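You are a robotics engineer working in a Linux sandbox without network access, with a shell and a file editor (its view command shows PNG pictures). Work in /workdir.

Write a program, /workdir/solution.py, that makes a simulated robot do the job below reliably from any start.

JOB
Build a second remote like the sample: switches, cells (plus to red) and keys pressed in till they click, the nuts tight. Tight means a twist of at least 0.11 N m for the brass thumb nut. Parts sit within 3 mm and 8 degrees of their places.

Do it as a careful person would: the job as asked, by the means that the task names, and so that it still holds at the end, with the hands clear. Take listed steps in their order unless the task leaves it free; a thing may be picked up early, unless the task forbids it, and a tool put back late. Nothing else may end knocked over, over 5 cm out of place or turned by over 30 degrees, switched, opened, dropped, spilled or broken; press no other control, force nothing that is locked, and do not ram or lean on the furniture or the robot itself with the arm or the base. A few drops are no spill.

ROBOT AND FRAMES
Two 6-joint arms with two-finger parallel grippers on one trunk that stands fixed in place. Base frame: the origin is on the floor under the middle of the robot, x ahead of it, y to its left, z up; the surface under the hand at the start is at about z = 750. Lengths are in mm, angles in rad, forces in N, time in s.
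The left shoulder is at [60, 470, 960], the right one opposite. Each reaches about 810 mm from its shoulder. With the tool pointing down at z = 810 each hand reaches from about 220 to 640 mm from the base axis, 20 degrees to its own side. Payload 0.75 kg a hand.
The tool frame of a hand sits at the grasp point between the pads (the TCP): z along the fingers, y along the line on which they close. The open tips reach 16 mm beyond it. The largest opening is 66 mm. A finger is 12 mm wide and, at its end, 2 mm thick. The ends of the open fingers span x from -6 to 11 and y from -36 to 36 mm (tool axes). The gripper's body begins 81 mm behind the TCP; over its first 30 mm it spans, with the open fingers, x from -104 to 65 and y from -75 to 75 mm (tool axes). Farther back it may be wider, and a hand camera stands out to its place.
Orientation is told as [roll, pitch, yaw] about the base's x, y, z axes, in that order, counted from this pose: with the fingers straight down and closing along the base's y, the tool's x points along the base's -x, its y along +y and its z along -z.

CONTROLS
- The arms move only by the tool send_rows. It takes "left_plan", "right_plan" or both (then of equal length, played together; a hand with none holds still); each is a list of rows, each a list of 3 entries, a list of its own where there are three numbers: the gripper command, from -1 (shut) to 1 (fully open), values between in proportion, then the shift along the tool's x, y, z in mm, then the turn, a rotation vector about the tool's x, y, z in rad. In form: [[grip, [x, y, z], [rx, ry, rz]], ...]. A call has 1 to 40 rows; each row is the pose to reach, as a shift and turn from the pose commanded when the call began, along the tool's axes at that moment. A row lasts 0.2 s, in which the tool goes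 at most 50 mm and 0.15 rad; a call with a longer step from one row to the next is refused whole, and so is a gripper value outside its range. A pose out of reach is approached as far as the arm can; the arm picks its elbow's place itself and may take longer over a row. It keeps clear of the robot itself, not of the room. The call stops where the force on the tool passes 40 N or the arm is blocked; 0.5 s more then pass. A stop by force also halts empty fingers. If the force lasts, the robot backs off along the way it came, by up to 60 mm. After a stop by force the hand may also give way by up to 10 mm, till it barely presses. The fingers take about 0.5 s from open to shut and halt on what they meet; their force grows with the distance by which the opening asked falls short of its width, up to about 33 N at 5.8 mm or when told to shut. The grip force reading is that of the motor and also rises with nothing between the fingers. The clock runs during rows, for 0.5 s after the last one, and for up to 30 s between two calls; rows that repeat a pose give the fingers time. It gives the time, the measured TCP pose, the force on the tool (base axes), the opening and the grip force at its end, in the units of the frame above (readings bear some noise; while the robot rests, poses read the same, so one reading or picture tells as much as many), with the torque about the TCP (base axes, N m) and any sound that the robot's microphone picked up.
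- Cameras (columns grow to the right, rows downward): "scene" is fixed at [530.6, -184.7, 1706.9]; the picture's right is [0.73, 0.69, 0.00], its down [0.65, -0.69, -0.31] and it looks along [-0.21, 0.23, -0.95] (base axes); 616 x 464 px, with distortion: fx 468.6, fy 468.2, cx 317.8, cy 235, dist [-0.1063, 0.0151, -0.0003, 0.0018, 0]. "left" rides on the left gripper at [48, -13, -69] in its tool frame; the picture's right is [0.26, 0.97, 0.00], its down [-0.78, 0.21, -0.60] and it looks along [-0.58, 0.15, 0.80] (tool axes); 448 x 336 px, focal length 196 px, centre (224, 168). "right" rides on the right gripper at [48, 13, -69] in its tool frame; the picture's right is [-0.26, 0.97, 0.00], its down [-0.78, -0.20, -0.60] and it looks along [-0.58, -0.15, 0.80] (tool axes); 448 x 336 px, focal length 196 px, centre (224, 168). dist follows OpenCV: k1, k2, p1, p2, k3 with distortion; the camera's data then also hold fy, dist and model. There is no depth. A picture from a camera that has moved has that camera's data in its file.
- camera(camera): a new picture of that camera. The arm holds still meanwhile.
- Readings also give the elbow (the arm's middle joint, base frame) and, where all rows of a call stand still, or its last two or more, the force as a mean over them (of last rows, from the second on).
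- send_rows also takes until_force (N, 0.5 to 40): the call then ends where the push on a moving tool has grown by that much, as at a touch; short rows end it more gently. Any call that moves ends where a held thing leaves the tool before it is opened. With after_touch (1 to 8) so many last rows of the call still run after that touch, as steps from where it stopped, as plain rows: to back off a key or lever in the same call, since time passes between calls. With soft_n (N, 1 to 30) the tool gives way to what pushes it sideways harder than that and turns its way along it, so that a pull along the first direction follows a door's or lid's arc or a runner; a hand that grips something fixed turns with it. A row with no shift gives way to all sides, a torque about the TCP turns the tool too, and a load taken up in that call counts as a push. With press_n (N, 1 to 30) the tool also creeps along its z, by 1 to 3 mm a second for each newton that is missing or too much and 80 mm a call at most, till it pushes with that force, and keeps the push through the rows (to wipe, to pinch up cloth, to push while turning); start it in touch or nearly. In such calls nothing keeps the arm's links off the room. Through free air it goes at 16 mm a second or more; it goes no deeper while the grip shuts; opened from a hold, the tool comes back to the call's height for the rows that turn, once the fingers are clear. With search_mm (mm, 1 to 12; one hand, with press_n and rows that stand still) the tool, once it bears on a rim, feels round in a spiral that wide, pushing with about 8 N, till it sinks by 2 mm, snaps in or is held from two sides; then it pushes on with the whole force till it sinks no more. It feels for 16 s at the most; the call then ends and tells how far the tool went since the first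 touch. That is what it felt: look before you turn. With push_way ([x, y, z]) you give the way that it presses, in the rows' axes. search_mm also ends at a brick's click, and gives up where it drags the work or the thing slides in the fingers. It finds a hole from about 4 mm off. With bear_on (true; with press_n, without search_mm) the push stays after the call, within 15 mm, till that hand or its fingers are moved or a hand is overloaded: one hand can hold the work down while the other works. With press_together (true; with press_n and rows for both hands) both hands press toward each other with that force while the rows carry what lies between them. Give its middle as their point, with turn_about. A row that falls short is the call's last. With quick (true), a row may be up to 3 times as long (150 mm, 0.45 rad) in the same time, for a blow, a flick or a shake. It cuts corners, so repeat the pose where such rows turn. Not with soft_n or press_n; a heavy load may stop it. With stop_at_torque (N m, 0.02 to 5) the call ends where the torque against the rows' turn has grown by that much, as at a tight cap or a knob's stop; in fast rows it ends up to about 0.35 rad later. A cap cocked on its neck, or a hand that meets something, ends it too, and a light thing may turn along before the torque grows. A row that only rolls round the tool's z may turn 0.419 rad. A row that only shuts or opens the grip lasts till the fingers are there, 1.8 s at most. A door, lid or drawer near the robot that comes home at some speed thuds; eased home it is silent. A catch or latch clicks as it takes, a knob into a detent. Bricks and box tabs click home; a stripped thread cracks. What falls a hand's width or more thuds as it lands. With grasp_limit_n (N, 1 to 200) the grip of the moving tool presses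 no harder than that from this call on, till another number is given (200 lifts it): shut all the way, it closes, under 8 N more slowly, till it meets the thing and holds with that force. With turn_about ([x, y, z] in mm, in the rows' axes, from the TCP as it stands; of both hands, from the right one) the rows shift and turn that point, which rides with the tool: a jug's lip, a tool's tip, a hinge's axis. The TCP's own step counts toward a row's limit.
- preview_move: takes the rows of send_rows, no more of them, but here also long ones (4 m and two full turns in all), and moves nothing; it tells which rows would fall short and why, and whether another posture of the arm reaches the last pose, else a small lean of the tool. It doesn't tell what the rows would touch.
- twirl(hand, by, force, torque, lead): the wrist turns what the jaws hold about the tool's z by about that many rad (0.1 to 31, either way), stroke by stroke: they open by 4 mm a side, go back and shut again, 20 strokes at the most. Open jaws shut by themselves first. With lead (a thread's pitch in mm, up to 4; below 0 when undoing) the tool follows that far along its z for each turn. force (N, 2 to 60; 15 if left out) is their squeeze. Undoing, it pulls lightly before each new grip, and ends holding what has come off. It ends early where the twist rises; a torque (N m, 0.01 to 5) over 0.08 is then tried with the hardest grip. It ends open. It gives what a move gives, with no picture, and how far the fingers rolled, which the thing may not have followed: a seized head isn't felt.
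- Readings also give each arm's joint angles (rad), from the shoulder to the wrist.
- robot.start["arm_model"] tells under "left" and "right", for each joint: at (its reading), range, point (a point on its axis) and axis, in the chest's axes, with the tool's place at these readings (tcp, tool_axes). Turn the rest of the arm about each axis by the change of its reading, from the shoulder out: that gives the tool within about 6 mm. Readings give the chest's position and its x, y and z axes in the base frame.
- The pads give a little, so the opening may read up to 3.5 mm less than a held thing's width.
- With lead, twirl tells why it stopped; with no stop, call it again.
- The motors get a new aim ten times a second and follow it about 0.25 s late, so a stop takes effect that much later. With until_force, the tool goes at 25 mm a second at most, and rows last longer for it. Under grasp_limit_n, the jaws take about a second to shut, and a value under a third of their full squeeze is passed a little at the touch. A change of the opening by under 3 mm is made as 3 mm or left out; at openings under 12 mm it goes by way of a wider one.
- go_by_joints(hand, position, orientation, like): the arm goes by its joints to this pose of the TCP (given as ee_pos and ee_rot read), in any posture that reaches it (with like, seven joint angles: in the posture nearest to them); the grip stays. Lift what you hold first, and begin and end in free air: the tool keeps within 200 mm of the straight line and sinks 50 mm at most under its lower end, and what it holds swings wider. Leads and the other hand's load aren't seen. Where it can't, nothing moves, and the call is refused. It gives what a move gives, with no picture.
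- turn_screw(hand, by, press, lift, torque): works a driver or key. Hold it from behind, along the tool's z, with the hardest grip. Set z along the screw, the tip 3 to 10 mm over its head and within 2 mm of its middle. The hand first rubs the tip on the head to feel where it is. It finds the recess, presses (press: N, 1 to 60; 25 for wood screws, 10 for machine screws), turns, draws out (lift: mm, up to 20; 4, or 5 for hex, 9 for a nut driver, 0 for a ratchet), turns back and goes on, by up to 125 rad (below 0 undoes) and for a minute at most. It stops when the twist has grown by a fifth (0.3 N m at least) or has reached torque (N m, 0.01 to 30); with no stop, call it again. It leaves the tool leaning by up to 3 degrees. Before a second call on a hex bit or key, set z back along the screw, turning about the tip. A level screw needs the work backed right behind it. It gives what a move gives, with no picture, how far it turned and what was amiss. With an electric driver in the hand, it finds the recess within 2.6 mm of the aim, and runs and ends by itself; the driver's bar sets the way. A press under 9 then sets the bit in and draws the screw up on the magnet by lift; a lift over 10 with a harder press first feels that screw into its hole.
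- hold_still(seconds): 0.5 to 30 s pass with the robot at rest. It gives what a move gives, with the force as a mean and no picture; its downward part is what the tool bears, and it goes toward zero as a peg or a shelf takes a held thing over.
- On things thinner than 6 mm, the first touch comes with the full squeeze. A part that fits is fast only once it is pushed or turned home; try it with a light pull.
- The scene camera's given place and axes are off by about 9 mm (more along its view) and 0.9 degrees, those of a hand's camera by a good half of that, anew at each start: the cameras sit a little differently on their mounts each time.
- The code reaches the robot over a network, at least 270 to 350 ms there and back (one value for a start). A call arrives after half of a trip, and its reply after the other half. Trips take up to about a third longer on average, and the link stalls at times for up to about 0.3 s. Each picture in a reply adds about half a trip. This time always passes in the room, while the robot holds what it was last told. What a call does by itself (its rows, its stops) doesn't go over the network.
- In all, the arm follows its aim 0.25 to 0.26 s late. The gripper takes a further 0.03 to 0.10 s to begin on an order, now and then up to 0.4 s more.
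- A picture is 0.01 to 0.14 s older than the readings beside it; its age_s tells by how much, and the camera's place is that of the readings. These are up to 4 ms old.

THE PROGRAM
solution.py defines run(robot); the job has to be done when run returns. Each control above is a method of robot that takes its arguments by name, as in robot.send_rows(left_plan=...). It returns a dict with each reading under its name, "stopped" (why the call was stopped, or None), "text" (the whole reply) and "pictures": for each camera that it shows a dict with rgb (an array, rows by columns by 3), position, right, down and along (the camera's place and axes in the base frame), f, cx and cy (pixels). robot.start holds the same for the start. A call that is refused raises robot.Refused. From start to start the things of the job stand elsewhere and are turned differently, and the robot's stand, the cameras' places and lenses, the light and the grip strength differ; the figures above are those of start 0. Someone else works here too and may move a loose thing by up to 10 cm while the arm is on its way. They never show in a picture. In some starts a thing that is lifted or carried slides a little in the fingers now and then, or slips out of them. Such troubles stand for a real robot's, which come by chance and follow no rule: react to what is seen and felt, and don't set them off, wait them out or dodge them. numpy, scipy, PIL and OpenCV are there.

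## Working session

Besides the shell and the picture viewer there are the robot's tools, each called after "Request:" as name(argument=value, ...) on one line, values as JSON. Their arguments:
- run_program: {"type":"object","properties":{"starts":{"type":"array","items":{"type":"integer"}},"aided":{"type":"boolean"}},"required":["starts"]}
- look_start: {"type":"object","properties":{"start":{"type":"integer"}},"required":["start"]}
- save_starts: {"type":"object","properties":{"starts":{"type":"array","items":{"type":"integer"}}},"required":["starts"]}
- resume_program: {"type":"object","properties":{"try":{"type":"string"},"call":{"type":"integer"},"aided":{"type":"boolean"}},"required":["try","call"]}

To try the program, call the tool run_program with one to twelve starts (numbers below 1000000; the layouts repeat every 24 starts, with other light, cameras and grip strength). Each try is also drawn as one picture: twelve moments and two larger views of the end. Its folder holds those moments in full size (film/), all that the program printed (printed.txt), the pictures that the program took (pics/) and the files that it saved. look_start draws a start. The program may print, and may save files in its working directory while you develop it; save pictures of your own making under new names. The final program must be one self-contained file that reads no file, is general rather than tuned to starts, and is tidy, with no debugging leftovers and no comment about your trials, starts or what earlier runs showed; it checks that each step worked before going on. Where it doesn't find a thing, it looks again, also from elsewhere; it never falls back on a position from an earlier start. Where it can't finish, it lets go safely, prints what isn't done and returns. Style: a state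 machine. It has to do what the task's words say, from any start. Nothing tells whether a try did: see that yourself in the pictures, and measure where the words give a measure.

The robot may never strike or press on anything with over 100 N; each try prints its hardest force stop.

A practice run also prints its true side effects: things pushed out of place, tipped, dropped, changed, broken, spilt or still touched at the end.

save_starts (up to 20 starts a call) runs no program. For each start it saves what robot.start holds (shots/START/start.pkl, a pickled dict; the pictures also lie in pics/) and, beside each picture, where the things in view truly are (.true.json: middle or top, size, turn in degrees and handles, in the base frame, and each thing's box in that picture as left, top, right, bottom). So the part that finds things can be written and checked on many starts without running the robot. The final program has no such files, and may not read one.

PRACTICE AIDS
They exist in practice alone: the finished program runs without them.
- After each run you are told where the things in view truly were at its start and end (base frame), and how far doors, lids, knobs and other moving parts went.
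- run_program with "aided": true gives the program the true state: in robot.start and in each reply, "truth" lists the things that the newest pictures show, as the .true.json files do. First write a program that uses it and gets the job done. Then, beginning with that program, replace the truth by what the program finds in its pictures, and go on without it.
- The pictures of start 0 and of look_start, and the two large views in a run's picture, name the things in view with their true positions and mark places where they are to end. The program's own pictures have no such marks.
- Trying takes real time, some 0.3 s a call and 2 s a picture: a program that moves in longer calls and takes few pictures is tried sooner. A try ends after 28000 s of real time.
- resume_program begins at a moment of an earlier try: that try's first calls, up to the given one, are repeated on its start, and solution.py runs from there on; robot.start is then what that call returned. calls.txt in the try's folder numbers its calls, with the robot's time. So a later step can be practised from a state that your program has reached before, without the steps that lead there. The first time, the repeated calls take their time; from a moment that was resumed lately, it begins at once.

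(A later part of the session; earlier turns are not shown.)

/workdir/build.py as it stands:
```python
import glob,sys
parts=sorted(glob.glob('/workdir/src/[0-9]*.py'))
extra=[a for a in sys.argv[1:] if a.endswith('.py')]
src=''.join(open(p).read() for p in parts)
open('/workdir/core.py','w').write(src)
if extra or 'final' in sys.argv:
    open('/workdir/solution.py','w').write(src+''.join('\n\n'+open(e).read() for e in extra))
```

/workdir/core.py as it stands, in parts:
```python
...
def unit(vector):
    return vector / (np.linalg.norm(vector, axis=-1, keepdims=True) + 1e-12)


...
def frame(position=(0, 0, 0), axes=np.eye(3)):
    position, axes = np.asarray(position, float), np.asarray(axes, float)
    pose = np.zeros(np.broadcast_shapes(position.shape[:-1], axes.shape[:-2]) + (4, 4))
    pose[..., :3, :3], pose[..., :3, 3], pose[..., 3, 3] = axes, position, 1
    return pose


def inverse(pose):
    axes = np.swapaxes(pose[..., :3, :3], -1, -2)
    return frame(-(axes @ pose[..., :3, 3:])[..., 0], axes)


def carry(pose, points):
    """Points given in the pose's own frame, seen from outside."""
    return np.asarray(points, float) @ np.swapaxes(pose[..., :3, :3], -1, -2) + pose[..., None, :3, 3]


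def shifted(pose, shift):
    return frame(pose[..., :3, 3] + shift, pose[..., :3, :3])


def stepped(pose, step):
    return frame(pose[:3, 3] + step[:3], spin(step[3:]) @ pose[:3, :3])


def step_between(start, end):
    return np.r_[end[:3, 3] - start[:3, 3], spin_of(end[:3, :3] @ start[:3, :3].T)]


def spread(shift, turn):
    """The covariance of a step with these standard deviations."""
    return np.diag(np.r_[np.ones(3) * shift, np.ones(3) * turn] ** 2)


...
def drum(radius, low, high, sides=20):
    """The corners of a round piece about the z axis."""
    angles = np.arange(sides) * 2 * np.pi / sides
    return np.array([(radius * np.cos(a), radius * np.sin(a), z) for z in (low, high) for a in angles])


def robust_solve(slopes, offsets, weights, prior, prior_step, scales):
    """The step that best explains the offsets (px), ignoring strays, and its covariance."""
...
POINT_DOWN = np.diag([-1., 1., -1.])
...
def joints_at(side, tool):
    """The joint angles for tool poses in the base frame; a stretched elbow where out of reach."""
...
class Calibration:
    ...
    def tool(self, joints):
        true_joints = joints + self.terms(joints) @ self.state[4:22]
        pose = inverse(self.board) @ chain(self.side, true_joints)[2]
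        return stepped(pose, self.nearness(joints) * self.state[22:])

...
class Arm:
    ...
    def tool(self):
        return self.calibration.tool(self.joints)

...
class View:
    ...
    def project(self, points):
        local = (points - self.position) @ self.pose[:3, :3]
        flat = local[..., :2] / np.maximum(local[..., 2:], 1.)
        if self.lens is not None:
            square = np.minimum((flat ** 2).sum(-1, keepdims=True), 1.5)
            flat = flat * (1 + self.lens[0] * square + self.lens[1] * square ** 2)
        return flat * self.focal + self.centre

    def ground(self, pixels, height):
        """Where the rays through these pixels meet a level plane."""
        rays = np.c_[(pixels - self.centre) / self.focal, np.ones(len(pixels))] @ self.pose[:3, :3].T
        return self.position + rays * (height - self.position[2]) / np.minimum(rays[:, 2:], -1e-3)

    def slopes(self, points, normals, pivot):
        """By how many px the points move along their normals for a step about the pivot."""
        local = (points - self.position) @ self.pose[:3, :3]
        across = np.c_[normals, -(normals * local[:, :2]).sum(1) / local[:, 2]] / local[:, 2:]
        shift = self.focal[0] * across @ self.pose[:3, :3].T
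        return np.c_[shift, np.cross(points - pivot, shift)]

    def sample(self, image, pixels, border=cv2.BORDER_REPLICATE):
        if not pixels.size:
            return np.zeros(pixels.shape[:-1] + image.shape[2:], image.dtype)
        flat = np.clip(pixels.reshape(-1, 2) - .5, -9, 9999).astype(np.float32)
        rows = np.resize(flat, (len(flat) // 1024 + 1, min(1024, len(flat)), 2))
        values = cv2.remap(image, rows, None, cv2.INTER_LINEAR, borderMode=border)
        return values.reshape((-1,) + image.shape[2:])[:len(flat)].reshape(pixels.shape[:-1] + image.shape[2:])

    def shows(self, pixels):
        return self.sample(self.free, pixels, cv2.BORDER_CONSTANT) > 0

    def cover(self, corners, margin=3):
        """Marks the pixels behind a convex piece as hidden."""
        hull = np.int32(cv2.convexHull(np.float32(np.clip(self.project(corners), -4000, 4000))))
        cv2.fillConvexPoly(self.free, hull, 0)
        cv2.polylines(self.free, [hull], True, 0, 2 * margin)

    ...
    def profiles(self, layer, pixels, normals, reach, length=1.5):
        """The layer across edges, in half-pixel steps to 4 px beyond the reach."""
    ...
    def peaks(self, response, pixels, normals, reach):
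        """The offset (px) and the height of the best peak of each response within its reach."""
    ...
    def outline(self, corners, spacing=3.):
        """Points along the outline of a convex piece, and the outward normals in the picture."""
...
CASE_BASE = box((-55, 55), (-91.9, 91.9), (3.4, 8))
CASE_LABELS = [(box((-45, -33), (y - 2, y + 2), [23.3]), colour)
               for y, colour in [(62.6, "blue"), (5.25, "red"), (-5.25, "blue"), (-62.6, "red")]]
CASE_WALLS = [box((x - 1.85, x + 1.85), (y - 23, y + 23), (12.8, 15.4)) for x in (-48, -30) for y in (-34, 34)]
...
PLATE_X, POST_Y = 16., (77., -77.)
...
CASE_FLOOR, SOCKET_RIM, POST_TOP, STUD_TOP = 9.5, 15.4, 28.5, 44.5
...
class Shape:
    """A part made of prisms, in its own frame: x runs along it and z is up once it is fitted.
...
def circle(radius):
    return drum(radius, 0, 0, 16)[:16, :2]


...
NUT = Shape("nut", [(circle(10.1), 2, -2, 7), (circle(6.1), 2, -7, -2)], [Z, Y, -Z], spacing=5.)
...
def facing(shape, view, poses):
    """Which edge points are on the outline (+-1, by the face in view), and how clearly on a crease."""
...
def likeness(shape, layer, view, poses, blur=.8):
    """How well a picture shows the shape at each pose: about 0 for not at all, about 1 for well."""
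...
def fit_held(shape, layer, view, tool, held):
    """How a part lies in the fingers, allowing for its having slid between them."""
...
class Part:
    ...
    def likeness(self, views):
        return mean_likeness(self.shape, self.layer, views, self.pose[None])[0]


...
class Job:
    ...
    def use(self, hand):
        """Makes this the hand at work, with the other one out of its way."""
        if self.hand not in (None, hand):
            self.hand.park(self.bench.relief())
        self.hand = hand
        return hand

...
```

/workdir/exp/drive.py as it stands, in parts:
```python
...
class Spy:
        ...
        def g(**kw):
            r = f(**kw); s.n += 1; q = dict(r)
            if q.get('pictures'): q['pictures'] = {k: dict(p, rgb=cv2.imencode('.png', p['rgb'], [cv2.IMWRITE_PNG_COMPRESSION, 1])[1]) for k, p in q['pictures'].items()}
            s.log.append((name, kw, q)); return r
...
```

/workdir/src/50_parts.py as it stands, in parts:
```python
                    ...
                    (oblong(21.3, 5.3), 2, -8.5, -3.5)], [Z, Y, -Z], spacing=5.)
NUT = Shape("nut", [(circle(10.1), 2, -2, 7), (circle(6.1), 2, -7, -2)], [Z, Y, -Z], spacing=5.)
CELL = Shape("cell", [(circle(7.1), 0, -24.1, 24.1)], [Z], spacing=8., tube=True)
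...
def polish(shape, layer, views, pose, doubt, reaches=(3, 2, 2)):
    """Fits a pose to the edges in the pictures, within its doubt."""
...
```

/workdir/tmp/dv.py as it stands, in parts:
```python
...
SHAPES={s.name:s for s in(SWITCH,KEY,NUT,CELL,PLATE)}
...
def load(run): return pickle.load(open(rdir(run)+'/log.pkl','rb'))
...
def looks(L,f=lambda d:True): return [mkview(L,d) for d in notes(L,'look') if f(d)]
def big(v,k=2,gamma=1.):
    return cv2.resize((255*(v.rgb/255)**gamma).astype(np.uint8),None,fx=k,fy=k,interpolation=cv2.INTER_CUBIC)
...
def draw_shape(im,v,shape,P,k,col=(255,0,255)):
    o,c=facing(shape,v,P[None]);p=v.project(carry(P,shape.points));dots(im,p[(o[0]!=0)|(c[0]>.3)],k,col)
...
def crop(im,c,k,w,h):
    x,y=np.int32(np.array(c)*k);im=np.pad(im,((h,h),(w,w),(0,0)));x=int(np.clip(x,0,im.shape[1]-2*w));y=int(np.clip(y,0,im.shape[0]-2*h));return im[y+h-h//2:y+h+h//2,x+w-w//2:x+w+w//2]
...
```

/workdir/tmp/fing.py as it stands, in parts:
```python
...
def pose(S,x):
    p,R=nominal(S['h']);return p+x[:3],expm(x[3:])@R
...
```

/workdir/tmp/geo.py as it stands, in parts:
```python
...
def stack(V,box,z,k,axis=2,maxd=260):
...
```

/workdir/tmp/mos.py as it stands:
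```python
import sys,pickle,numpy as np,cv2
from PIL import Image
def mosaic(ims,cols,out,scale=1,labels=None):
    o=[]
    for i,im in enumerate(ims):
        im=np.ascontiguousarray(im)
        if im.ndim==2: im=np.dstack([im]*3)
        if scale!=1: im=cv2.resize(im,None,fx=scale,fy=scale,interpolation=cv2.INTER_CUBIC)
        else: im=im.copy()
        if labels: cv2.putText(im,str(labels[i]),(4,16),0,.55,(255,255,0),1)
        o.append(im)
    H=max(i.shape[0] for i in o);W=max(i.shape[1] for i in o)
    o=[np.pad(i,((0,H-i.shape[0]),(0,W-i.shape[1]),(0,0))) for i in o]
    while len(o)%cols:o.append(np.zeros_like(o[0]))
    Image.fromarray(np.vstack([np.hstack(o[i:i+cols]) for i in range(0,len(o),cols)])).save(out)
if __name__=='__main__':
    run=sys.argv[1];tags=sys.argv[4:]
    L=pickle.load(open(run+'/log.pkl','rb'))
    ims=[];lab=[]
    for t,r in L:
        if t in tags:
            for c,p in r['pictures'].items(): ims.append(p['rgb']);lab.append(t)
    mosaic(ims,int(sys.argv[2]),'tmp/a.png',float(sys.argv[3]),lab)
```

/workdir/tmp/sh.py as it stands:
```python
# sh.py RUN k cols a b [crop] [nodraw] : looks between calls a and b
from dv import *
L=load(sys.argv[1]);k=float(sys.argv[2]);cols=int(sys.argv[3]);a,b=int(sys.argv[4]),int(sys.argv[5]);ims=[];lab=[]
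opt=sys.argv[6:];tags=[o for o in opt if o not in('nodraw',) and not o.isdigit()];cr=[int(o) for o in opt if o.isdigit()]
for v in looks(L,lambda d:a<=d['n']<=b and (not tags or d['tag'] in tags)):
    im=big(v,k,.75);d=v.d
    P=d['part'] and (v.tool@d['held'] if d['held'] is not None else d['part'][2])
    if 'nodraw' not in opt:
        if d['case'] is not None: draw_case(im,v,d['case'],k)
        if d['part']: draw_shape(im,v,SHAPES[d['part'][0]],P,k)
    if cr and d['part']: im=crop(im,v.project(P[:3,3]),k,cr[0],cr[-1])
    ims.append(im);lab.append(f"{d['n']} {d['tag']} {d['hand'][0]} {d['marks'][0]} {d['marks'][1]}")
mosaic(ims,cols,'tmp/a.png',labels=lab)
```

View /workdir/tmp/a.png

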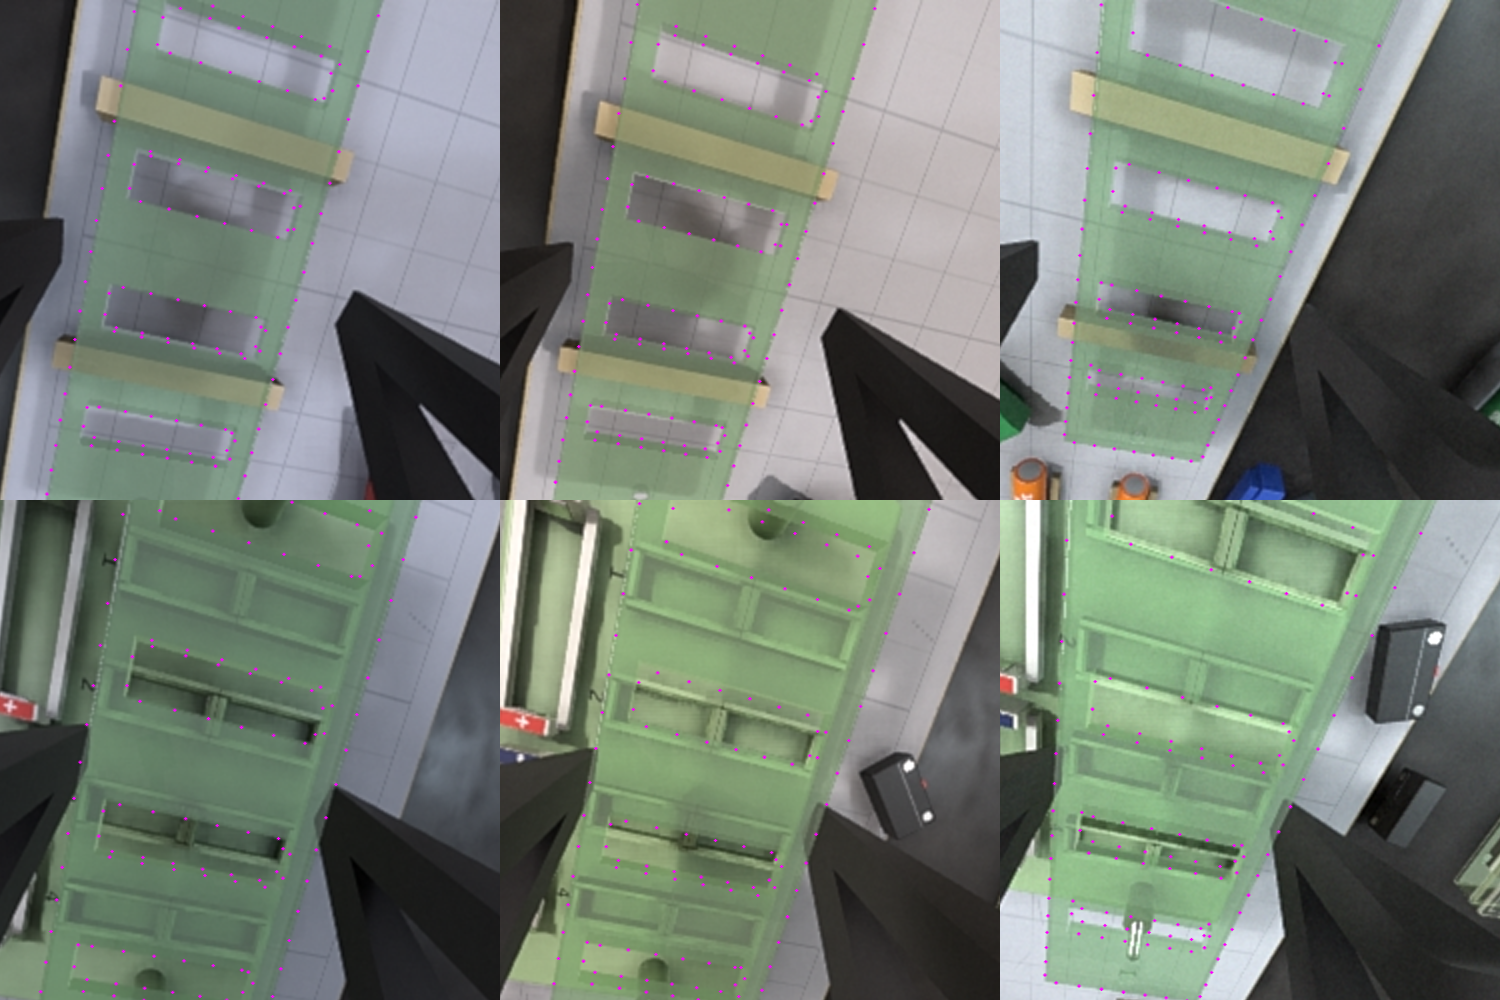

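```bash
cd /workdir && cat > tmp/p3.py <<'E'
from dv import *
ims=[];lab=[]
for run in ('015_start48','015_start49','015_start51','015_start68','016_start27','016_start48'):
    L=load(run);V=looks(L,lambda d:d['case'] is not None and d['marks'][1]>80 and (d['tag']=='align' or run<'016'))
    if run>'016': V=V[-1:]
    for y in POST_Y:
        c=[]
        for v in V:
            p=carry(v.d['case'],[[PLATE_X,y,STUD_TOP]])[0];w=v.position-p;px=v.project(p[None])
            if v.shows(px)[0] and (px>25).all() and (px<[420,310]).all() and np.linalg.norm(w)<200:c.append((-w[2]/np.linalg.norm(w),v))
        for _,v in sorted(c,key=lambda x:x[0])[:2]:
            C=v.d['case'];g=np.stack(np.meshgrid(np.arange(-12,12,.1),np.arange(12,-12,-.1)),-1);pts=carry(C,np.dstack([g+[PLATE_X,y],0*g[...,0]+STUD_TOP]))
            im=np.uint8(np.clip(v.sample(v.rgb,v.project(pts)),0,255)).copy();cv2.circle(im,(120,120),25,(255,0,255),1)
            if v.d['held'] is not None and v.d['part'][0]=='plate':
                P=v.tool@v.d['held'];h=carry(P,[[77,0,2.5],[-77,0,2.5]]);h=h[np.abs(carry(inverse(C),h)[:,1]-y).argmin()]
                q=carry(inverse(C),v.ground(v.project(h[None]),STUD_TOP))[0]-[PLATE_X,y,0];cv2.circle(im,(int(120+10*q[0]),int(120-10*q[1])),37,(255,255,0),1)
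            w=carry(inverse(C),[v.position])[0]-[PLATE_X,y,STUD_TOP]
            ims.append(im);lab.append(f"{run[9:]} {y:.0f} {np.int32(w)}")
mosaic(ims,6,'tmp/a.png',labels=lab)
E
python3 tmp/p3.py
```

```text
(no output)
```

View /workdir/tmp/a.png

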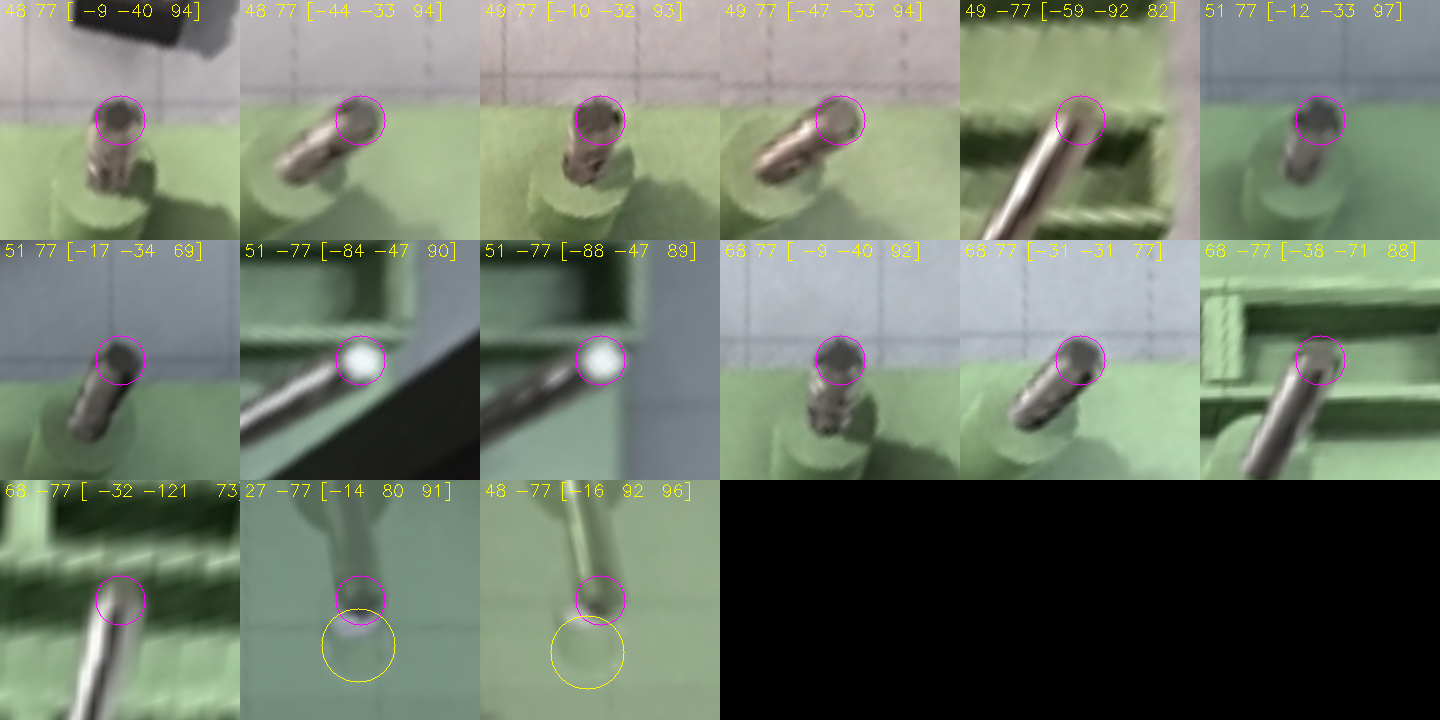

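```bash
cd /workdir && cat > tmp/n1.py <<'E'
from dv import *
for run in sys.argv[1:]:
    L=load(run);o=[];print(run)
    for k,kw,r in L[1:]:
        if k in('send_rows','hold_still'):
            R=Rotation.from_euler('xyz',r['left_ee_rot']).as_matrix()@POINT_DOWN;j=joints_at(1,frame(r['left_ee_pos'],R))
            T=np.array(r['left_ft_torque']);n=len(kw.get('left_plan',[]))
            if n>12 or k=='hold_still' or run>'020': o.append(f"{k[0]}{n}:{j[5]:.2f}/{-T@R[:,2]:.3f}({T[2]:.2f})w{r['left_grip_width']:.0f}F{r['left_ft_force'][2]:.0f}")
    print(' '.join(o[:140]))
E
python3 tmp/n1.py 019_start68 020_start68; python3 - <<'E'
import pickle
L=pickle.load(open('/workdir/runs/020_start68/log.pkl','rb'))
print([r for k,kw,r in L if k=='hold_still'][3]['text'])
E
```

```text
019_start68
s20:-2.79/0.056(0.06)w18F12 s15:2.79/0.037(0.04)w28F-1 s40:-2.80/0.069(0.07)w18F10 s15:2.79/0.022(0.02)w28F-2 s40:-2.79/0.018(0.02)w18F11 s15:2.78/0.021(0.02)w28F-1 s40:-2.79/0.080(0.08)w18F8 s15:2.79/0.052(0.05)w28F-2 s40:-2.79/0.050(0.05)w18F10 s15:2.79/0.042(0.04)w28F-2 s40:-2.79/0.019(0.02)w18F10 s15:2.78/-0.001(0.00)w28F0 s40:-2.79/0.080(0.08)w18F8 s15:2.79/-0.009(-0.01)w28F-2 s40:-2.57/0.010(0.01)w0F1 h0:-2.70/0.029(0.03)w0F-0 h0:-2.82/-0.049(-0.05)w0F1 h0:-2.94/0.040(0.04)w0F12 h0:-3.06/0.000(0.00)w0F12 s16:2.79/0.011(0.01)w28F-1
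020_start68
s6:-0.04/0.006(0.01)w18F3 s6:-0.04/-0.034(-0.03)w18F9 s21:-2.79/0.061(0.06)w18F7 s1:-2.79/-0.007(-0.01)w18F-1 s2:-2.79/-0.029(-0.03)w28F0 s5:-2.79/-0.011(-0.01)w28F-1 s15:2.78/-0.030(-0.03)w28F0 s6:2.79/-0.032(-0.03)w28F0 s3:2.79/-0.022(-0.02)w18F0 s40:-2.80/0.038(0.04)w18F10 s1:-2.80/0.002(0.00)w18F0 s2:-2.80/0.010(0.01)w28F-1 s5:-2.80/-0.030(-0.03)w28F-0 s16:2.78/0.029(0.03)w28F-0 s6:2.80/0.010(0.01)w28F-1 s4:2.79/0.013(0.01)w28F-1 s3:2.79/-0.001(0.00)w18F0 s40:-2.79/0.000(0.00)w18F8 s1:-2.80/-0.019(-0.02)w18F0 s2:-2.80/-0.019(-0.02)w28F-2 s5:-2.80/-0.000(0.00)w28F-0 s16:2.79/0.031(0.03)w28F0 s6:2.80/0.001(0.00)w28F-1 s3:2.80/0.020(0.02)w18F-1 s40:-2.80/0.020(0.02)w18F10 s1:-2.80/-0.009(-0.01)w18F2 s2:-2.80/0.001(0.00)w28F-0 s5:-2.80/-0.010(-0.01)w28F-1 s15:2.79/0.030(0.03)w28F-1 s6:2.79/0.009(0.01)w28F0 s3:2.79/-0.040(-0.04)w18F-0 s40:-2.79/0.060(0.06)w18F8 s1:-2.79/0.010(0.01)w18F2 s2:-2.79/-0.051(-0.05)w28F-1 s5:-2.79/0.018(0.02)w28F-0 s15:2.79/0.021(0.02)w28F-1 s5:2.80/-0.030(-0.03)w28F-1 s4:2.79/-0.011(-0.01)w28F-0 s3:2.79/0.047(0.05)w18F0 s40:-2.80/0.051(0.05)w18F6 s1:-2.80/0.030(0.03)w18F2 s2:-2.80/-0.031(-0.03)w28F-1 s5:-2.80/-0.021(-0.02)w28F0 s16:2.79/0.001(0.00)w28F-0 s6:2.80/-0.020(-0.02)w28F-1 s3:2.80/0.021(0.02)w18F-0 s40:-2.79/0.008(0.01)w18F10 s1:-2.79/0.009(0.01)w18F1 s2:-2.79/-0.031(-0.03)w28F-1 s5:-2.79/-0.008(-0.01)w28F-1 s15:2.79/-0.042(-0.04)w28F-0 s5:2.80/-0.020(-0.02)w28F-0 s3:2.79/-0.002(0.00)w18F1 s17:0.62/0.248(0.25)w18F7 s4:0.54/0.197(0.20)w19F9 h0:0.53/0.108(0.11)w19F11 h0:0.53/0.099(0.10)w19F11 h0:0.53/0.098(0.10)w19F11 s2:0.44/0.162(0.16)w19F7 h0:0.43/0.153(0.15)w19F8 h0:0.43/0.063(0.06)w19F9 h0:0.43/0.092(0.09)w19F9 s2:0.34/0.176(0.18)w19F7 h0:0.34/0.097(0.10)w19F10 h0:0.33/0.077(0.08)w19F10 h0:0.33/0.098(0.10)w19F10 s2:0.24/0.122(0.12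)w19F5 h0:0.23/0.122(0.12)w19F7 h0:0.23/0.153(0.15)w19F6 h0:0.23/0.102(0.10)w19F7 s2:0.12/0.068(0.07)w19F7 h0:0.12/-0.003(0.00)w19F11 h0:0.12/0.048(0.05)w19F11 h0:0.12/0.039(0.04)w19F10 s2:0.02/0.008(0.01)w18F6 h0:0.02/-0.042(-0.04)w18F8 h0:0.02/-0.012(-0.01)w18F9 h0:0.02/-0.012(-0.01)w18F10 s2:-0.06/0.162(0.16)w18F6 h0:-0.07/0.118(0.12)w18F10 h0:-0.08/0.079(0.08)w18F10 h0:-0.08/0.070(0.07)w18F10 s2:-0.17/0.220(0.22)w18F6 h0:-0.17/0.140(0.14)w18F8 h0:-0.18/0.090(0.09)w18F8 h0:-0.17/0.080(0.08)w18F8 s2:-0.27/0.179(0.18)w18F6 h0:-0.27/0.160(0.16)w18F8 h0:-0.27/0.071(0.07)w18F7 h0:-0.27/0.101(0.10)w18F7 s2:-0.36/0.239(0.24)w18F8 h0:-0.37/0.169(0.17)w18F8 h0:-0.37/0.109(0.11)w18F9 h0:-0.38/0.069(0.07)w18F10 s2:-0.46/0.229(0.23)w18F7 h0:-0.47/0.149(0.15)w18F9 h0:-0.47/0.079(0.08)w18F10 h0:-0.47/0.089(0.09)w18F9 s2:-0.56/0.239(0.24)w18F8 h0:-0.57/0.100(0.10)w18F8 h0:-0.57/0.080(0.08)w18F8 h0:-0.57/0.129(0.13)w18F9 s2:-0.67/0.200(0.20)w18F6 h0:-0.68/0.121(0.12)w18F7 h0:-0.68/0.131(0.13)w18F8 h0:-0.68/0.100(0.10)w18F8 s2:-0.76/0.219(0.22)w18F8 h0:-0.77/0.159(0.16)w18F9 h0:-0.77/0.160(0.16)w18F9 h0:-0.77/0.109(0.11)w18F9 s2:-0.86/0.229(0.23)w18F7 h0:-0.87/0.149(0.15)w18F9 h0:-0.87/0.150(0.15)w18F8 h0:-0.87/0.129(0.13)w18F9 s2:-0.97/0.199(0.20)w18F7 h0:-0.97/0.119(0.12)w18F9 h0:-0.98/0.089(0.09)w18F9 h0:-0.98/0.089(0.09)w18F9 s2:-1.06/0.230(0.23)w18F6 h0:-1.07/0.150(0.15)w18F8 h0:-1.07/0.081(0.08)w18F8 h0:-1.07/0.100(0.10)w18F7 s2:-1.16/0.221(0.22)w18F6 h0:-1.17/0.141(0.14)w18F8 h0:-1.17/0.111(0.11)w18F8 h0:-1.17/0.111(0.11)w18F8 s2:-1.27/0.170(0.17)w18F5 h0:-1.27/0.121(0.12)w18F7 h0:-1.27/0.121(0.12)w18F8 h0:-1.27/0.081(0.08)w18F7 s2:-1.37/0.151(0.15)w18F5 h0:-1.37/0.132(0.13)w18F5 h0:-1.37/0.062(0.06)w18F5 h0:-1.37/0.122(0.12)w18F6 s2:-1.47/0.161(0.16)w18F6 h0:-1.47/0.151(0.15)w18F6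 h0:-1.47/0.121(0.12)w18F7 h0:-1.47/0.121(0.12)w18F6 s2:-1.57/0.211(0.21)w18F6 h0:-1.57/0.161(0.16)w18F6
t: 596.2
left_ee_pos: [347.7, 176.8, 816.8]
left_ee_rot: [0.012, -0.016, -0.386]
left_ft_force: [-1.3, 2.1, 7.6]
left_mean force: [-1.76, 2.21, 7.78]
left_ft_torque: [-0.15, -0.06, 0.15]
left_grip_width: 18.8
left_grasp_force: 26.7
left_joint angles: [0.803, 0.428, 0.0, 1.838, -0.023, 0.867, 0.431]
left_elbow: [183.8, 342.0, 1208.0]
right_ee_pos: [384.4, -469.5, 1102.1]
right_ee_rot: [0.002, 0.004, 0.0]
right_ft_force: [-0.2, 0.3, 0.3]
right_mean force: [-0.1, 0.09, 0.11]
right_ft_torque: [0.02, -0.01, -0.02]
right_grip_width: 66.0
right_grasp_force: 0.0
right_joint angles: [0.0, -0.106, 0.0, 1.552, 0.002, 1.7, 0.0]
right_elbow: [86.9, -469.9, 1265.0]
chest position: [-0.2, -0.0, 960.1]
chest axes: [[1.0, 0.0, 0.0001], [0.0, 1.0, 0.0], [-0.0001, 0.0, 1.0]]
```

```bash
cd /workdir
cat > tmp/k1.py <<'E'
from dv import *
def share(v,case):
    out=[]
    for group in ([(CASE_BASE,"pale green",3.)],[(*l,1.5) for l in CASE_LABELS],[(w,"not green",4.) for w in CASE_WALLS]):
        n=m=0
        for corners,layer,spacing in group:
            corners=carry(case,corners)
            if ((corners-v.position)@v.pose[:3,2]).min()<15: continue
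            points,normals=v.outline(corners,spacing);px=v.project(points);use=v.shows(px)&(np.linalg.norm(points-v.position,axis=1)<320)
            at=v.profiles(layer,px[use],normals[use],3);o,h=v.peaks(at(-2)-at(2),px[use],normals[use],2);n+=use.sum();m+=((h>.2)&(abs(o)<.6)).sum()
        out+=[m,n]
    return out
R=[]
for run in ('015_start48','015_start49','015_start51','015_start68','016_start27','016_start48','016_start24','016_start68'):
    L=load(run)
    for v in looks(L,lambda d:d['case'] is not None and d['tag'] in('align','poke','check')):
        d=v.d
        if d['held'] is not None: v.cover(carry(v.tool@d['held'],SHAPES[d['part'][0]].corners),6)
        a=share(v,d['case']);b=share(v,shifted(d['case'],[0,12,0]));c=share(v,shifted(d['case'],[12,0,0]))
        R.append(a+b+c)
        if d['part'][0]!='switch': print(run,d['tag'],d['part'][0],a,b[::2],c[::2])
R=np.array(R,float)
for k in range(3): print(np.percentile(R[:,6*k:6*k+6:2].sum(1)/R[:,6*k+1:6*k+6:2].sum(1),[0,5,50,95,100]))
E
python3 tmp/k1.py
```

```text
016_start27 align plate [np.int64(40), np.int64(40), np.int64(31), np.int64(36), np.int64(59), np.int64(95)] [np.int64(36), np.int64(7), np.int64(47)] [np.int64(6), np.int64(1), np.int64(0)]
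016_start27 align plate [np.int64(42), np.int64(42), np.int64(34), np.int64(39), np.int64(55), np.int64(101)] [np.int64(36), np.int64(2), np.int64(41)] [np.int64(8), np.int64(0), np.int64(0)]
016_start48 align plate [np.int64(44), np.int64(44), np.int64(56), np.int64(69), np.int64(55), np.int64(92)] [np.int64(42), np.int64(2), np.int64(50)] [np.int64(4), np.int64(2), np.int64(0)]
016_start48 align plate [np.int64(45), np.int64(45), np.int64(46), np.int64(50), np.int64(56), np.int64(98)] [np.int64(42), np.int64(4), np.int64(45)] [np.int64(4), np.int64(1), np.int64(0)]
016_start24 align cell [np.int64(104), np.int64(146), np.int64(63), np.int64(76), np.int64(64), np.int64(69)] [np.int64(117), np.int64(0), np.int64(28)] [np.int64(4), np.int64(3), np.int64(0)]
016_start24 align cell [np.int64(114), np.int64(160), np.int64(84), np.int64(104), np.int64(57), np.int64(62)] [np.int64(119), np.int64(0), np.int64(24)] [np.int64(10), np.int64(5), np.int64(0)]
016_start24 poke cell [np.int64(114), np.int64(154), np.int64(102), np.int64(120), np.int64(85), np.int64(124)] [np.int64(111), np.int64(11), np.int64(53)] [np.int64(20), np.int64(5), np.int64(2)]
016_start24 poke cell [np.int64(147), np.int64(167), np.int64(109), np.int64(138), np.int64(48), np.int64(139)] [np.int64(88), np.int64(2), np.int64(40)] [np.int64(39), np.int64(2), np.int64(10)]
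016_start24 check cell [np.int64(169), np.int64(193), np.int64(99), np.int64(146), np.int64(96), np.int64(153)] [np.int64(108), np.int64(4), np.int64(76)] [np.int64(38), np.int64(2), np.int64(1)]
016_start24 check cell [np.int64(95), np.int64(147), np.int64(47), np.int64(117), np.int64(79), np.int64(108)] [np.int64(75), np.int64(5), np.int64(63)] [np.int64(3), np.int64(6), np.int64(2)]
016_start68 align plate [np.int64(50), np.int64(50), np.int64(62), np.int64(77), np.int64(45), np.int64(74)] [np.int64(54), np.int64(0), np.int64(33)] [np.int64(2), np.int64(4), np.int64(0)]
016_start68 align plate [np.int64(50), np.int64(50), np.int64(63), np.int64(81), np.int64(43), np.int64(98)] [np.int64(56), np.int64(0), np.int64(31)] [np.int64(4), np.int64(4), np.int64(0)]
016_start68 check plate [np.int64(133), np.int64(146), np.int64(77), np.int64(84), np.int64(83), np.int64(92)] [np.int64(118), np.int64(6), np.int64(58)] [np.int64(16), np.int64(7), np.int64(0)]
016_start68 check plate [np.int64(110), np.int64(165), np.int64(55), np.int64(68), np.int64(15), np.int64(98)] [np.int64(76), np.int64(0), np.int64(18)] [np.int64(30), np.int64(4), np.int64(0)]
016_start68 align nut [np.int64(79), np.int64(131), np.int64(42), np.int64(51), np.int64(25), np.int64(27)] [np.int64(45), np.int64(0), np.int64(12)] [np.int64(25), np.int64(3), np.int64(0)]
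016_start68 align nut [0, 0, np.int64(9), np.int64(10), np.int64(0), np.int64(0)] [0, np.int64(0), np.int64(0)] [0, np.int64(1), np.int64(0)]
016_start68 align nut [np.int64(72), np.int64(133), np.int64(40), np.int64(49), np.int64(27), np.int64(29)] [np.int64(47), np.int64(0), np.int64(14)] [np.int64(19), np.int64(2), np.int64(0)]
016_start68 align nut [np.int64(72), np.int64(132), np.int64(44), np.int64(53), np.int64(27), np.int64(29)] [np.int64(44), np.int64(0), np.int64(14)] [np.int64(17), np.int64(1), np.int64(0)]
[0.41 0.46 0.78 0.95 0.97]
[nan nan nan nan nan]
[0.01 0.02 0.09 0.4  0.53]/workdir/tmp/k1.py:23: RuntimeWarning: invalid value encountered in divide
  for k in range(3): print(np.percentile(R[:,6*k:6*k+6:2].sum(1)/R[:,6*k+1:6*k+6:2].sum(1),[0,5,50,95,100]))
```

```bash
cd /workdir && python3 tmp/sh.py 016_start68 4 4 113 176 inspect take put_down align 400 400
```

```text
(no output)
```

View /workdir/tmp/a.png

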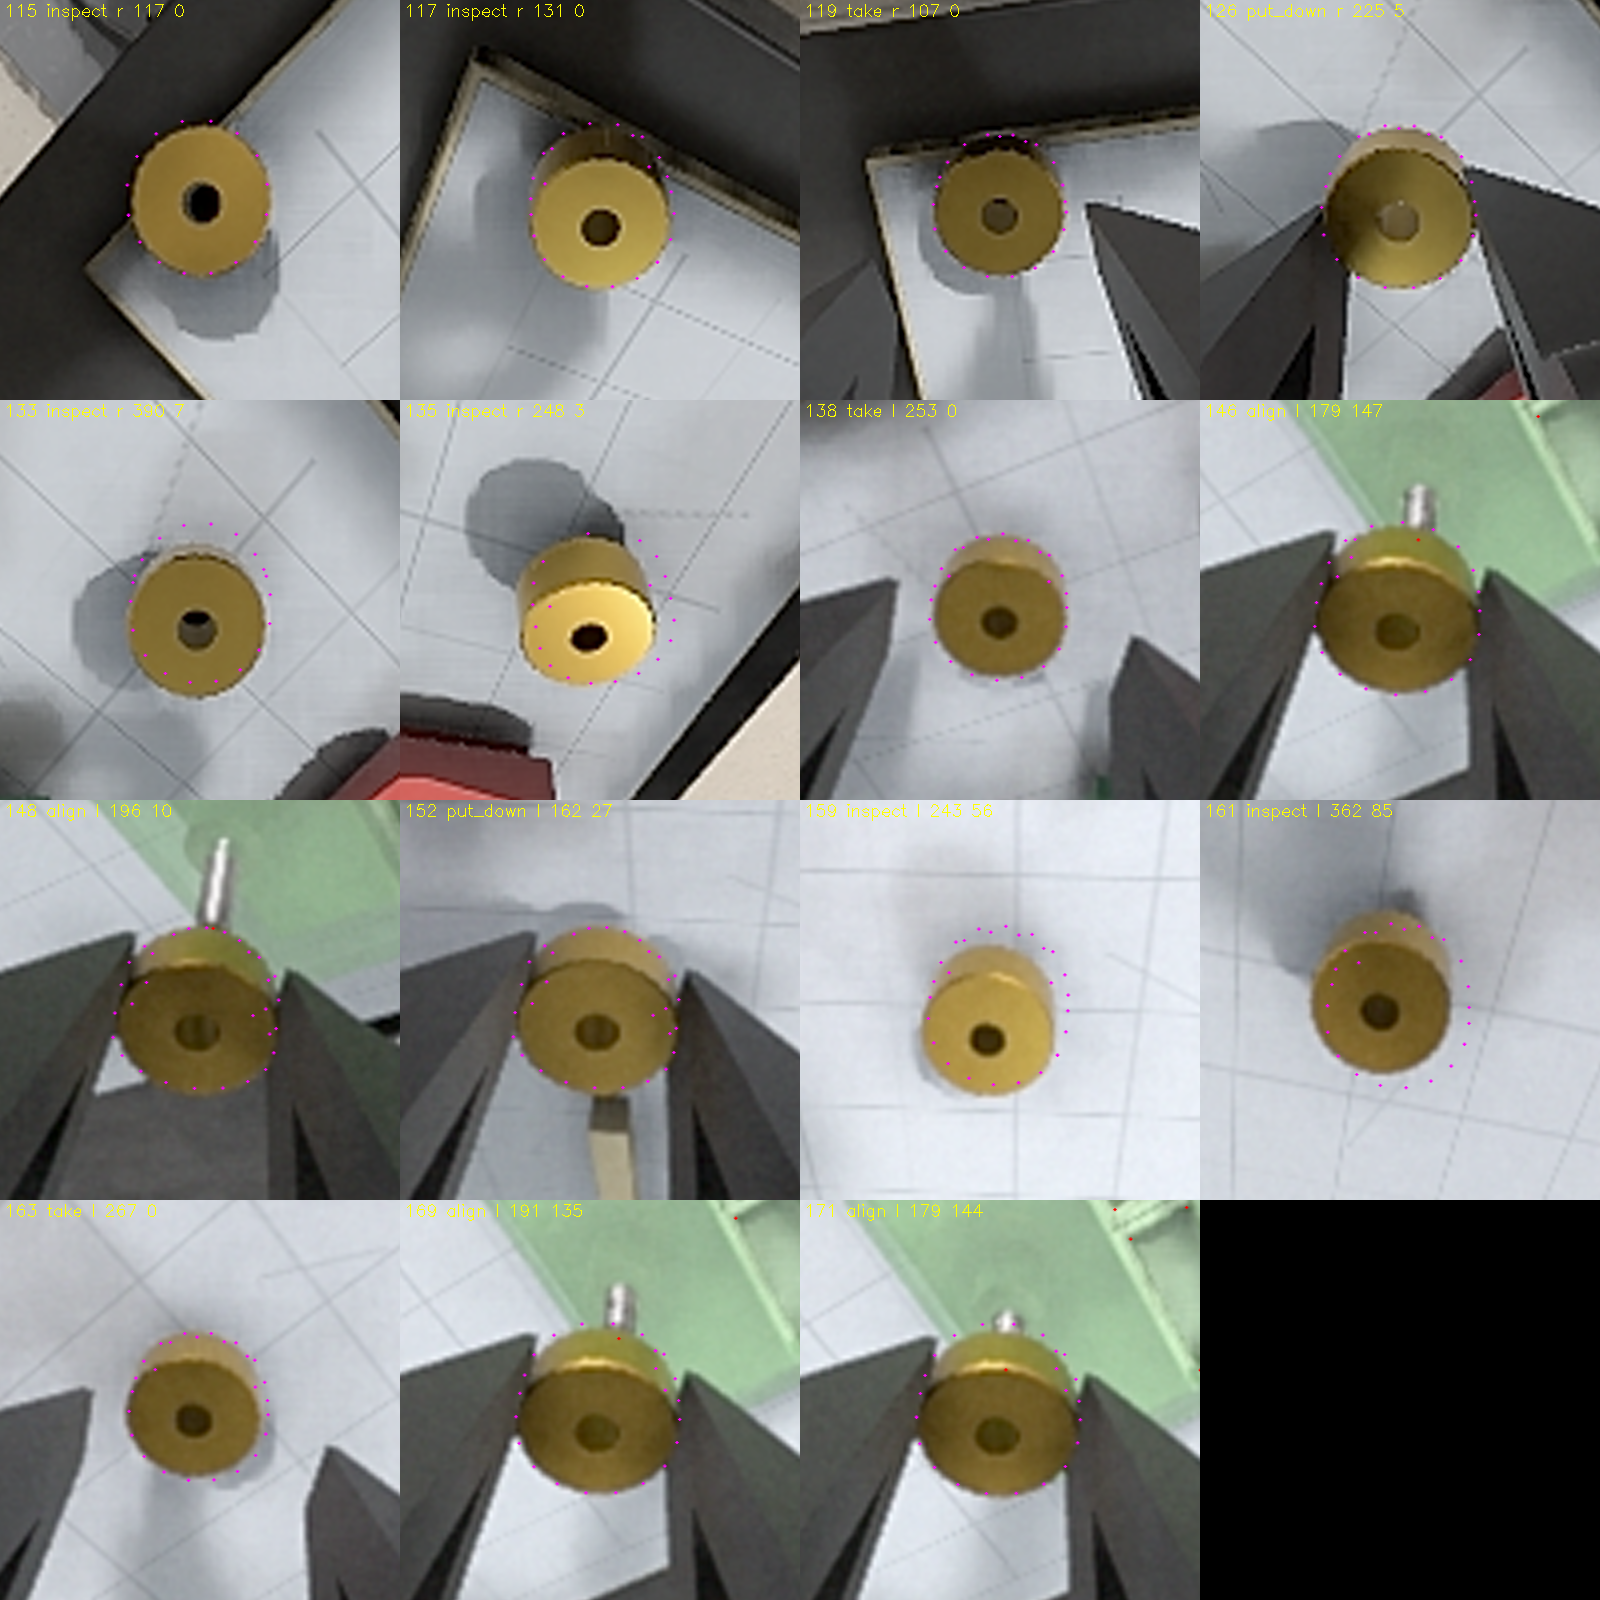

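```bash
cd /workdir && cat > tmp/n2.py <<'E'
from dv import *
L=load('016_start68');ims=[]
for v in looks(L,lambda d:d['tag'] in('align','put_down') and d['part'][0]=='nut'):
    H=v.d['held'];R=fit_held(NUT,'yellow',v,v.tool,H);print(v.d['n'],step_between(H,R),likeness(NUT,'yellow',v,np.array([v.tool@H,v.tool@R])))
    im=big(v,4);draw_shape(im,v,NUT,v.tool@R,4);ims.append(crop(im,v.project((v.tool@H)[:3,3]),4,300,300))
    im=cv2.resize(np.uint8(np.clip(v.layer(sys.argv[1])*200,0,255)*(.3+.7*v.free)),None,fx=4,fy=4);ims.append(crop(np.dstack([im]*3),v.project((v.tool@H)[:3,3]),4,300,300))
mosaic(ims[::2]+ims[1::2],len(ims)//2,'tmp/a.png')
E
python3 tmp/n2.py yellow
```

```text
126 [ 0.11 -0.02  0.05 -0.   -0.   -0.  ] [0.55 0.54]
146 [ 0.13  0.01 -0.08  0.    0.35 -0.  ] [0.46 0.63]
148 [ 0.05  0.01  0.02 -0.   -0.    0.  ] [0.6 0.6]
152 [ 0.    0.01 -0.01  0.   -0.   -0.  ] [0.62 0.62]
169 [ 0.31 -0.    0.13  0.   -0.    0.  ] [0.52 0.49]
171 [ 0.11  0.01  0.05  0.   -0.    0.  ] [0.48 0.46]
```

View /workdir/tmp/a.png

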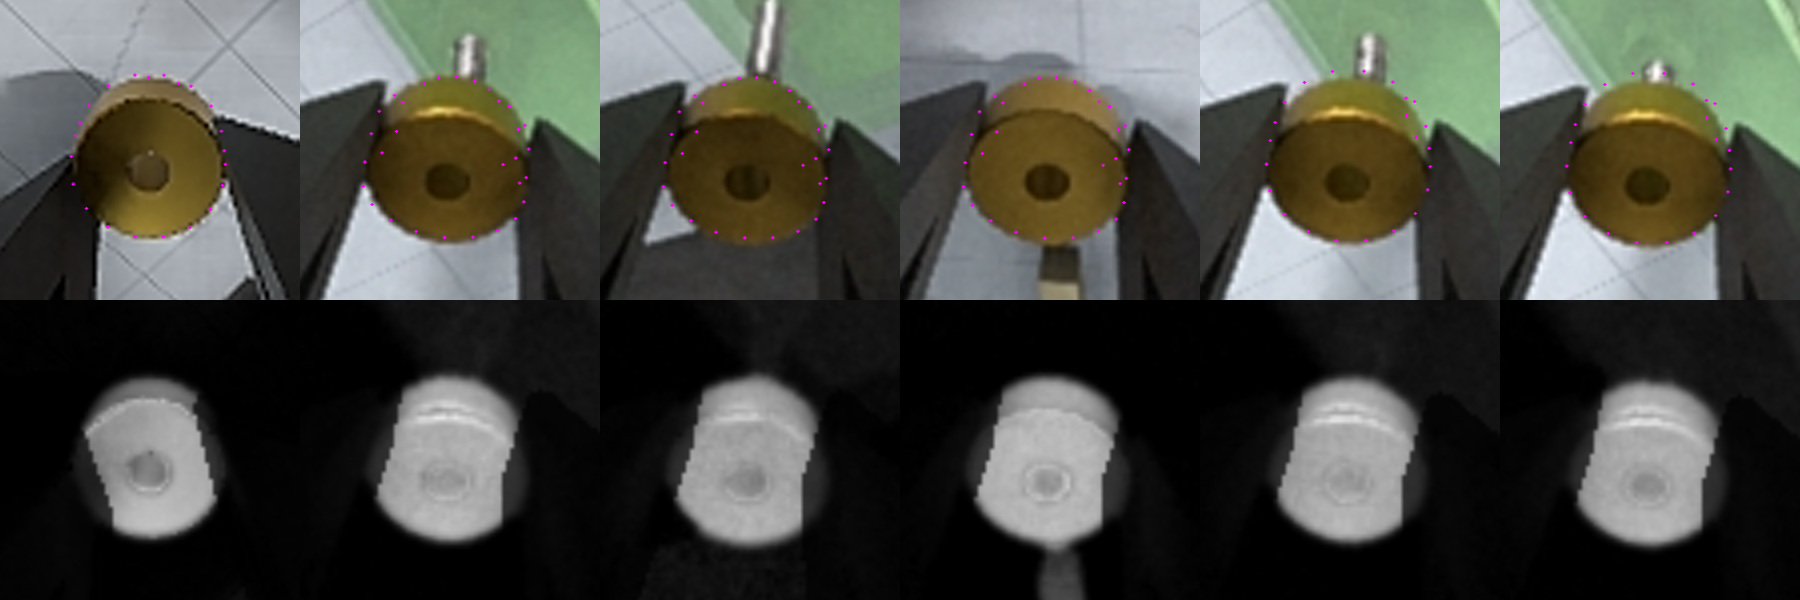

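```bash
cd /workdir && cat > tmp/n3.py <<'E'
from dv import *
from scipy.optimize import least_squares
L=load('016_start68')
for a,b in((113,119),(131,138),(157,163)):
    V=looks(L,lambda d:a<=d['n']<=b and d['tag'] in('inspect','take'));P=V[-1].d['part'][2];print(P[:3,3],P[2,:3])
    def mk(p): return Shape('nut',[(drum(p[2],0,0,32)[:32,:2],2,p[3],p[4])],[Z],spacing=9.)
    p=np.r_[P[:2,3],10,5,14]
    for it in range(4):
        T=frame([p[0],p[1],0]);S=mk(p);rows=[]
        for v in V:
            o,_=facing(S,v,T[None]);o=o[0];pts=carry(T,S.points);px=v.project(pts);runs=v.project(pts+S.tangents)-px;use=(o!=0)&v.shows(px)
            n=(unit(runs)[:,::-1]*[-1,1]*o[:,None])[use];at=v.profiles('yellow',px[use],n,4);off,h=v.peaks(at(-2)-at(2),px[use],n,4)
            sl=v.slopes(pts[use],n,T[:3,3])[:,:3];q=S.points[use];top=q[:,2]>p[4]-.1;bot=q[:,2]<p[3]+.1
            rows.append(np.c_[sl[:,:2],(sl[:,:2]*unit(q[:,:2])).sum(1),sl[:,2]*bot,sl[:,2]*top,off,h][h>.2])
        R=np.vstack(rows);st,cov=robust_solve(R[:,:5],R[:,5],R[:,6],np.eye(5)*9,np.zeros(5),(3,2,1,.6));p=p+st
    print(p,np.sqrt(np.diag(cov)),np.std(R[:,5]))
E
python3 tmp/n3.py; grep -h -A12 'brass' shots/0/pics/*scene*.true.json | tr -d ' \n' | cut -c1-600
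```

```text
[ -97.78 -397.55    6.99] [0. 0. 1.]
[ -97.79 -397.51    9.8     5.25   13.29] [0.1  0.08 0.08 0.96 0.34] 0.7040226317391175
[ -68.03 -278.35    6.99] [-0. -0.  1.]
[ -67.95 -278.03    9.37    4.58   14.  ] [0.09 0.1  0.11 0.35 0.25] 0.6263610891966779
[ -26.69 -182.44    6.99] [-0.  0.  1.]
[ -27.18 -182.71    9.38    4.57   13.51] [0.09 0.08 0.12 0.45 0.31] 0.39180202257985497
{"time_s":0.0,"things":[{"name":"clearkeyplate","centre":[434.0,-70.0,770.0],"size":[172.0,56.0,5.0],"yaw":-90.0,"tilt":0,"foot_top_z":[768.0,773.0],"box":[271,263,347,344]},{"name":"keyswitch","centre":[286.0,24.0,764.0],"size":[10.0,28.0,18.0],"yaw":84.0,"tilt":90,"foot_top_z":[759.0,769.0],"box":[282,217,296,231]},{"name":"keyswitch","centre":[255.0,68.0,755.0],"size":[10.0,28.0,18.0],"yaw":164.0,"tilt":90,"foot_top_z":[750.0,760.0],"box":[284,195,299,209]},{"name":"keyswitch","centre":[472.0,275.0,764.0],"size":[10.0,28.0,18.0],"yaw":28.0,"tilt":90,"foot_top_z":[759.0,769.0],"box":[422,194
```

```bash
cd /workdir && python3 - <<'E'
import json,glob
seen=set()
for f in sorted(glob.glob('shots/*/pics/*scene*.true.json')):
    for t in json.load(open(f))['things']:
        k=(t['name'],tuple(t['size']),t.get('tilt'),tuple(t['foot_top_z']))
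        if k not in seen and ('nut' in t['name'] or 'cell' in t['name']): seen.add(k);print(k,t['centre'][2])
E
```

```text
('orange cell', (50.0, 14.0, 14.0), 11, (758.0, 774.0)) 766.0
('brass thumb nut', (20.0, 19.0, 14.0), 90, (747.0, 772.0)) 760.0
('brass thumb nut', (20.0, 19.0, 14.0), 0, (759.0, 773.0)) 766.0
('brass thumb nut', (20.0, 19.0, 14.0), 0, (750.0, 764.0)) 757.0
('brass thumb nut', (20.0, 19.0, 14.0), 90, (746.0, 773.0)) 760.0
('brass thumb nut', (20.0, 19.0, 14.0), 90, (750.0, 769.0)) 760.0
```

```bash
cd /workdir && sed -i 's/NUT = Shape("nut", \[(circle(10.1), 2, -2, 7), (circle(6.1), 2, -7, -2)\]/NUT = Shape("nut", [(circle(9.6), 2, -2.3, 7), (circle(6), 2, -7, -2.3)]/' src/50_parts.py && python3 build.py && cat > tmp/n2.py <<'E'
from dv import *
L=load('016_start68');ims=[];H=None
for v in looks(L,lambda d:d['tag'] in('align','put_down') and d['part'][0]=='nut'):
    if v.d['n'] not in(148,152,171): H=v.d['held']
    R=fit_held(NUT,'yellow',v,v.tool,H);P=[v.tool@H,v.tool@R]
    for a in(-.5,-.35,-.2,.2,.35,.5): P.append(polish(NUT,'yellow',[v],v.tool@stepped(R,np.array([0,0,0,0,a,0])),spread(1.5,.001),(4,3,2)))
    print(v.d['n'],step_between(H,R),likeness(NUT,'yellow',v,np.array(P)));H=R
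    im=big(v,4);draw_shape(im,v,NUT,v.tool@R,4);ims.append(crop(im,v.project((v.tool@H)[:3,3]),4,300,300))
mosaic(ims,len(ims),'tmp/a.png')
E
python3 tmp/n2.py
```

```text
126 [-0.15  0.03 -0.05  0.    0.    0.  ] [0.58 0.58 0.46 0.43 0.53 0.47 0.56 0.61]
146 [ 0.03 -0.02  0.09  0.    0.   -0.  ] [0.55 0.55 0.54 0.55 0.52 0.54 0.62 0.59]
148 [-0.24  0.04 -0.06  0.    0.   -0.  ] [0.53 0.54 0.49 0.54 0.54 0.53 0.6  0.54]
152 [ 0.03  0.02  0.08  0.    0.   -0.  ] [0.55 0.56 0.5  0.54 0.53 0.55 0.61 0.57]
169 [-0.09  0.01  0.03  0.    0.    0.  ] [0.57 0.57 0.6  0.66 0.63 0.56 0.65 0.59]
171 [-0.06  0.01  0.04  0.    0.    0.  ] [0.57 0.57 0.6  0.65 0.62 0.55 0.64 0.58]
```

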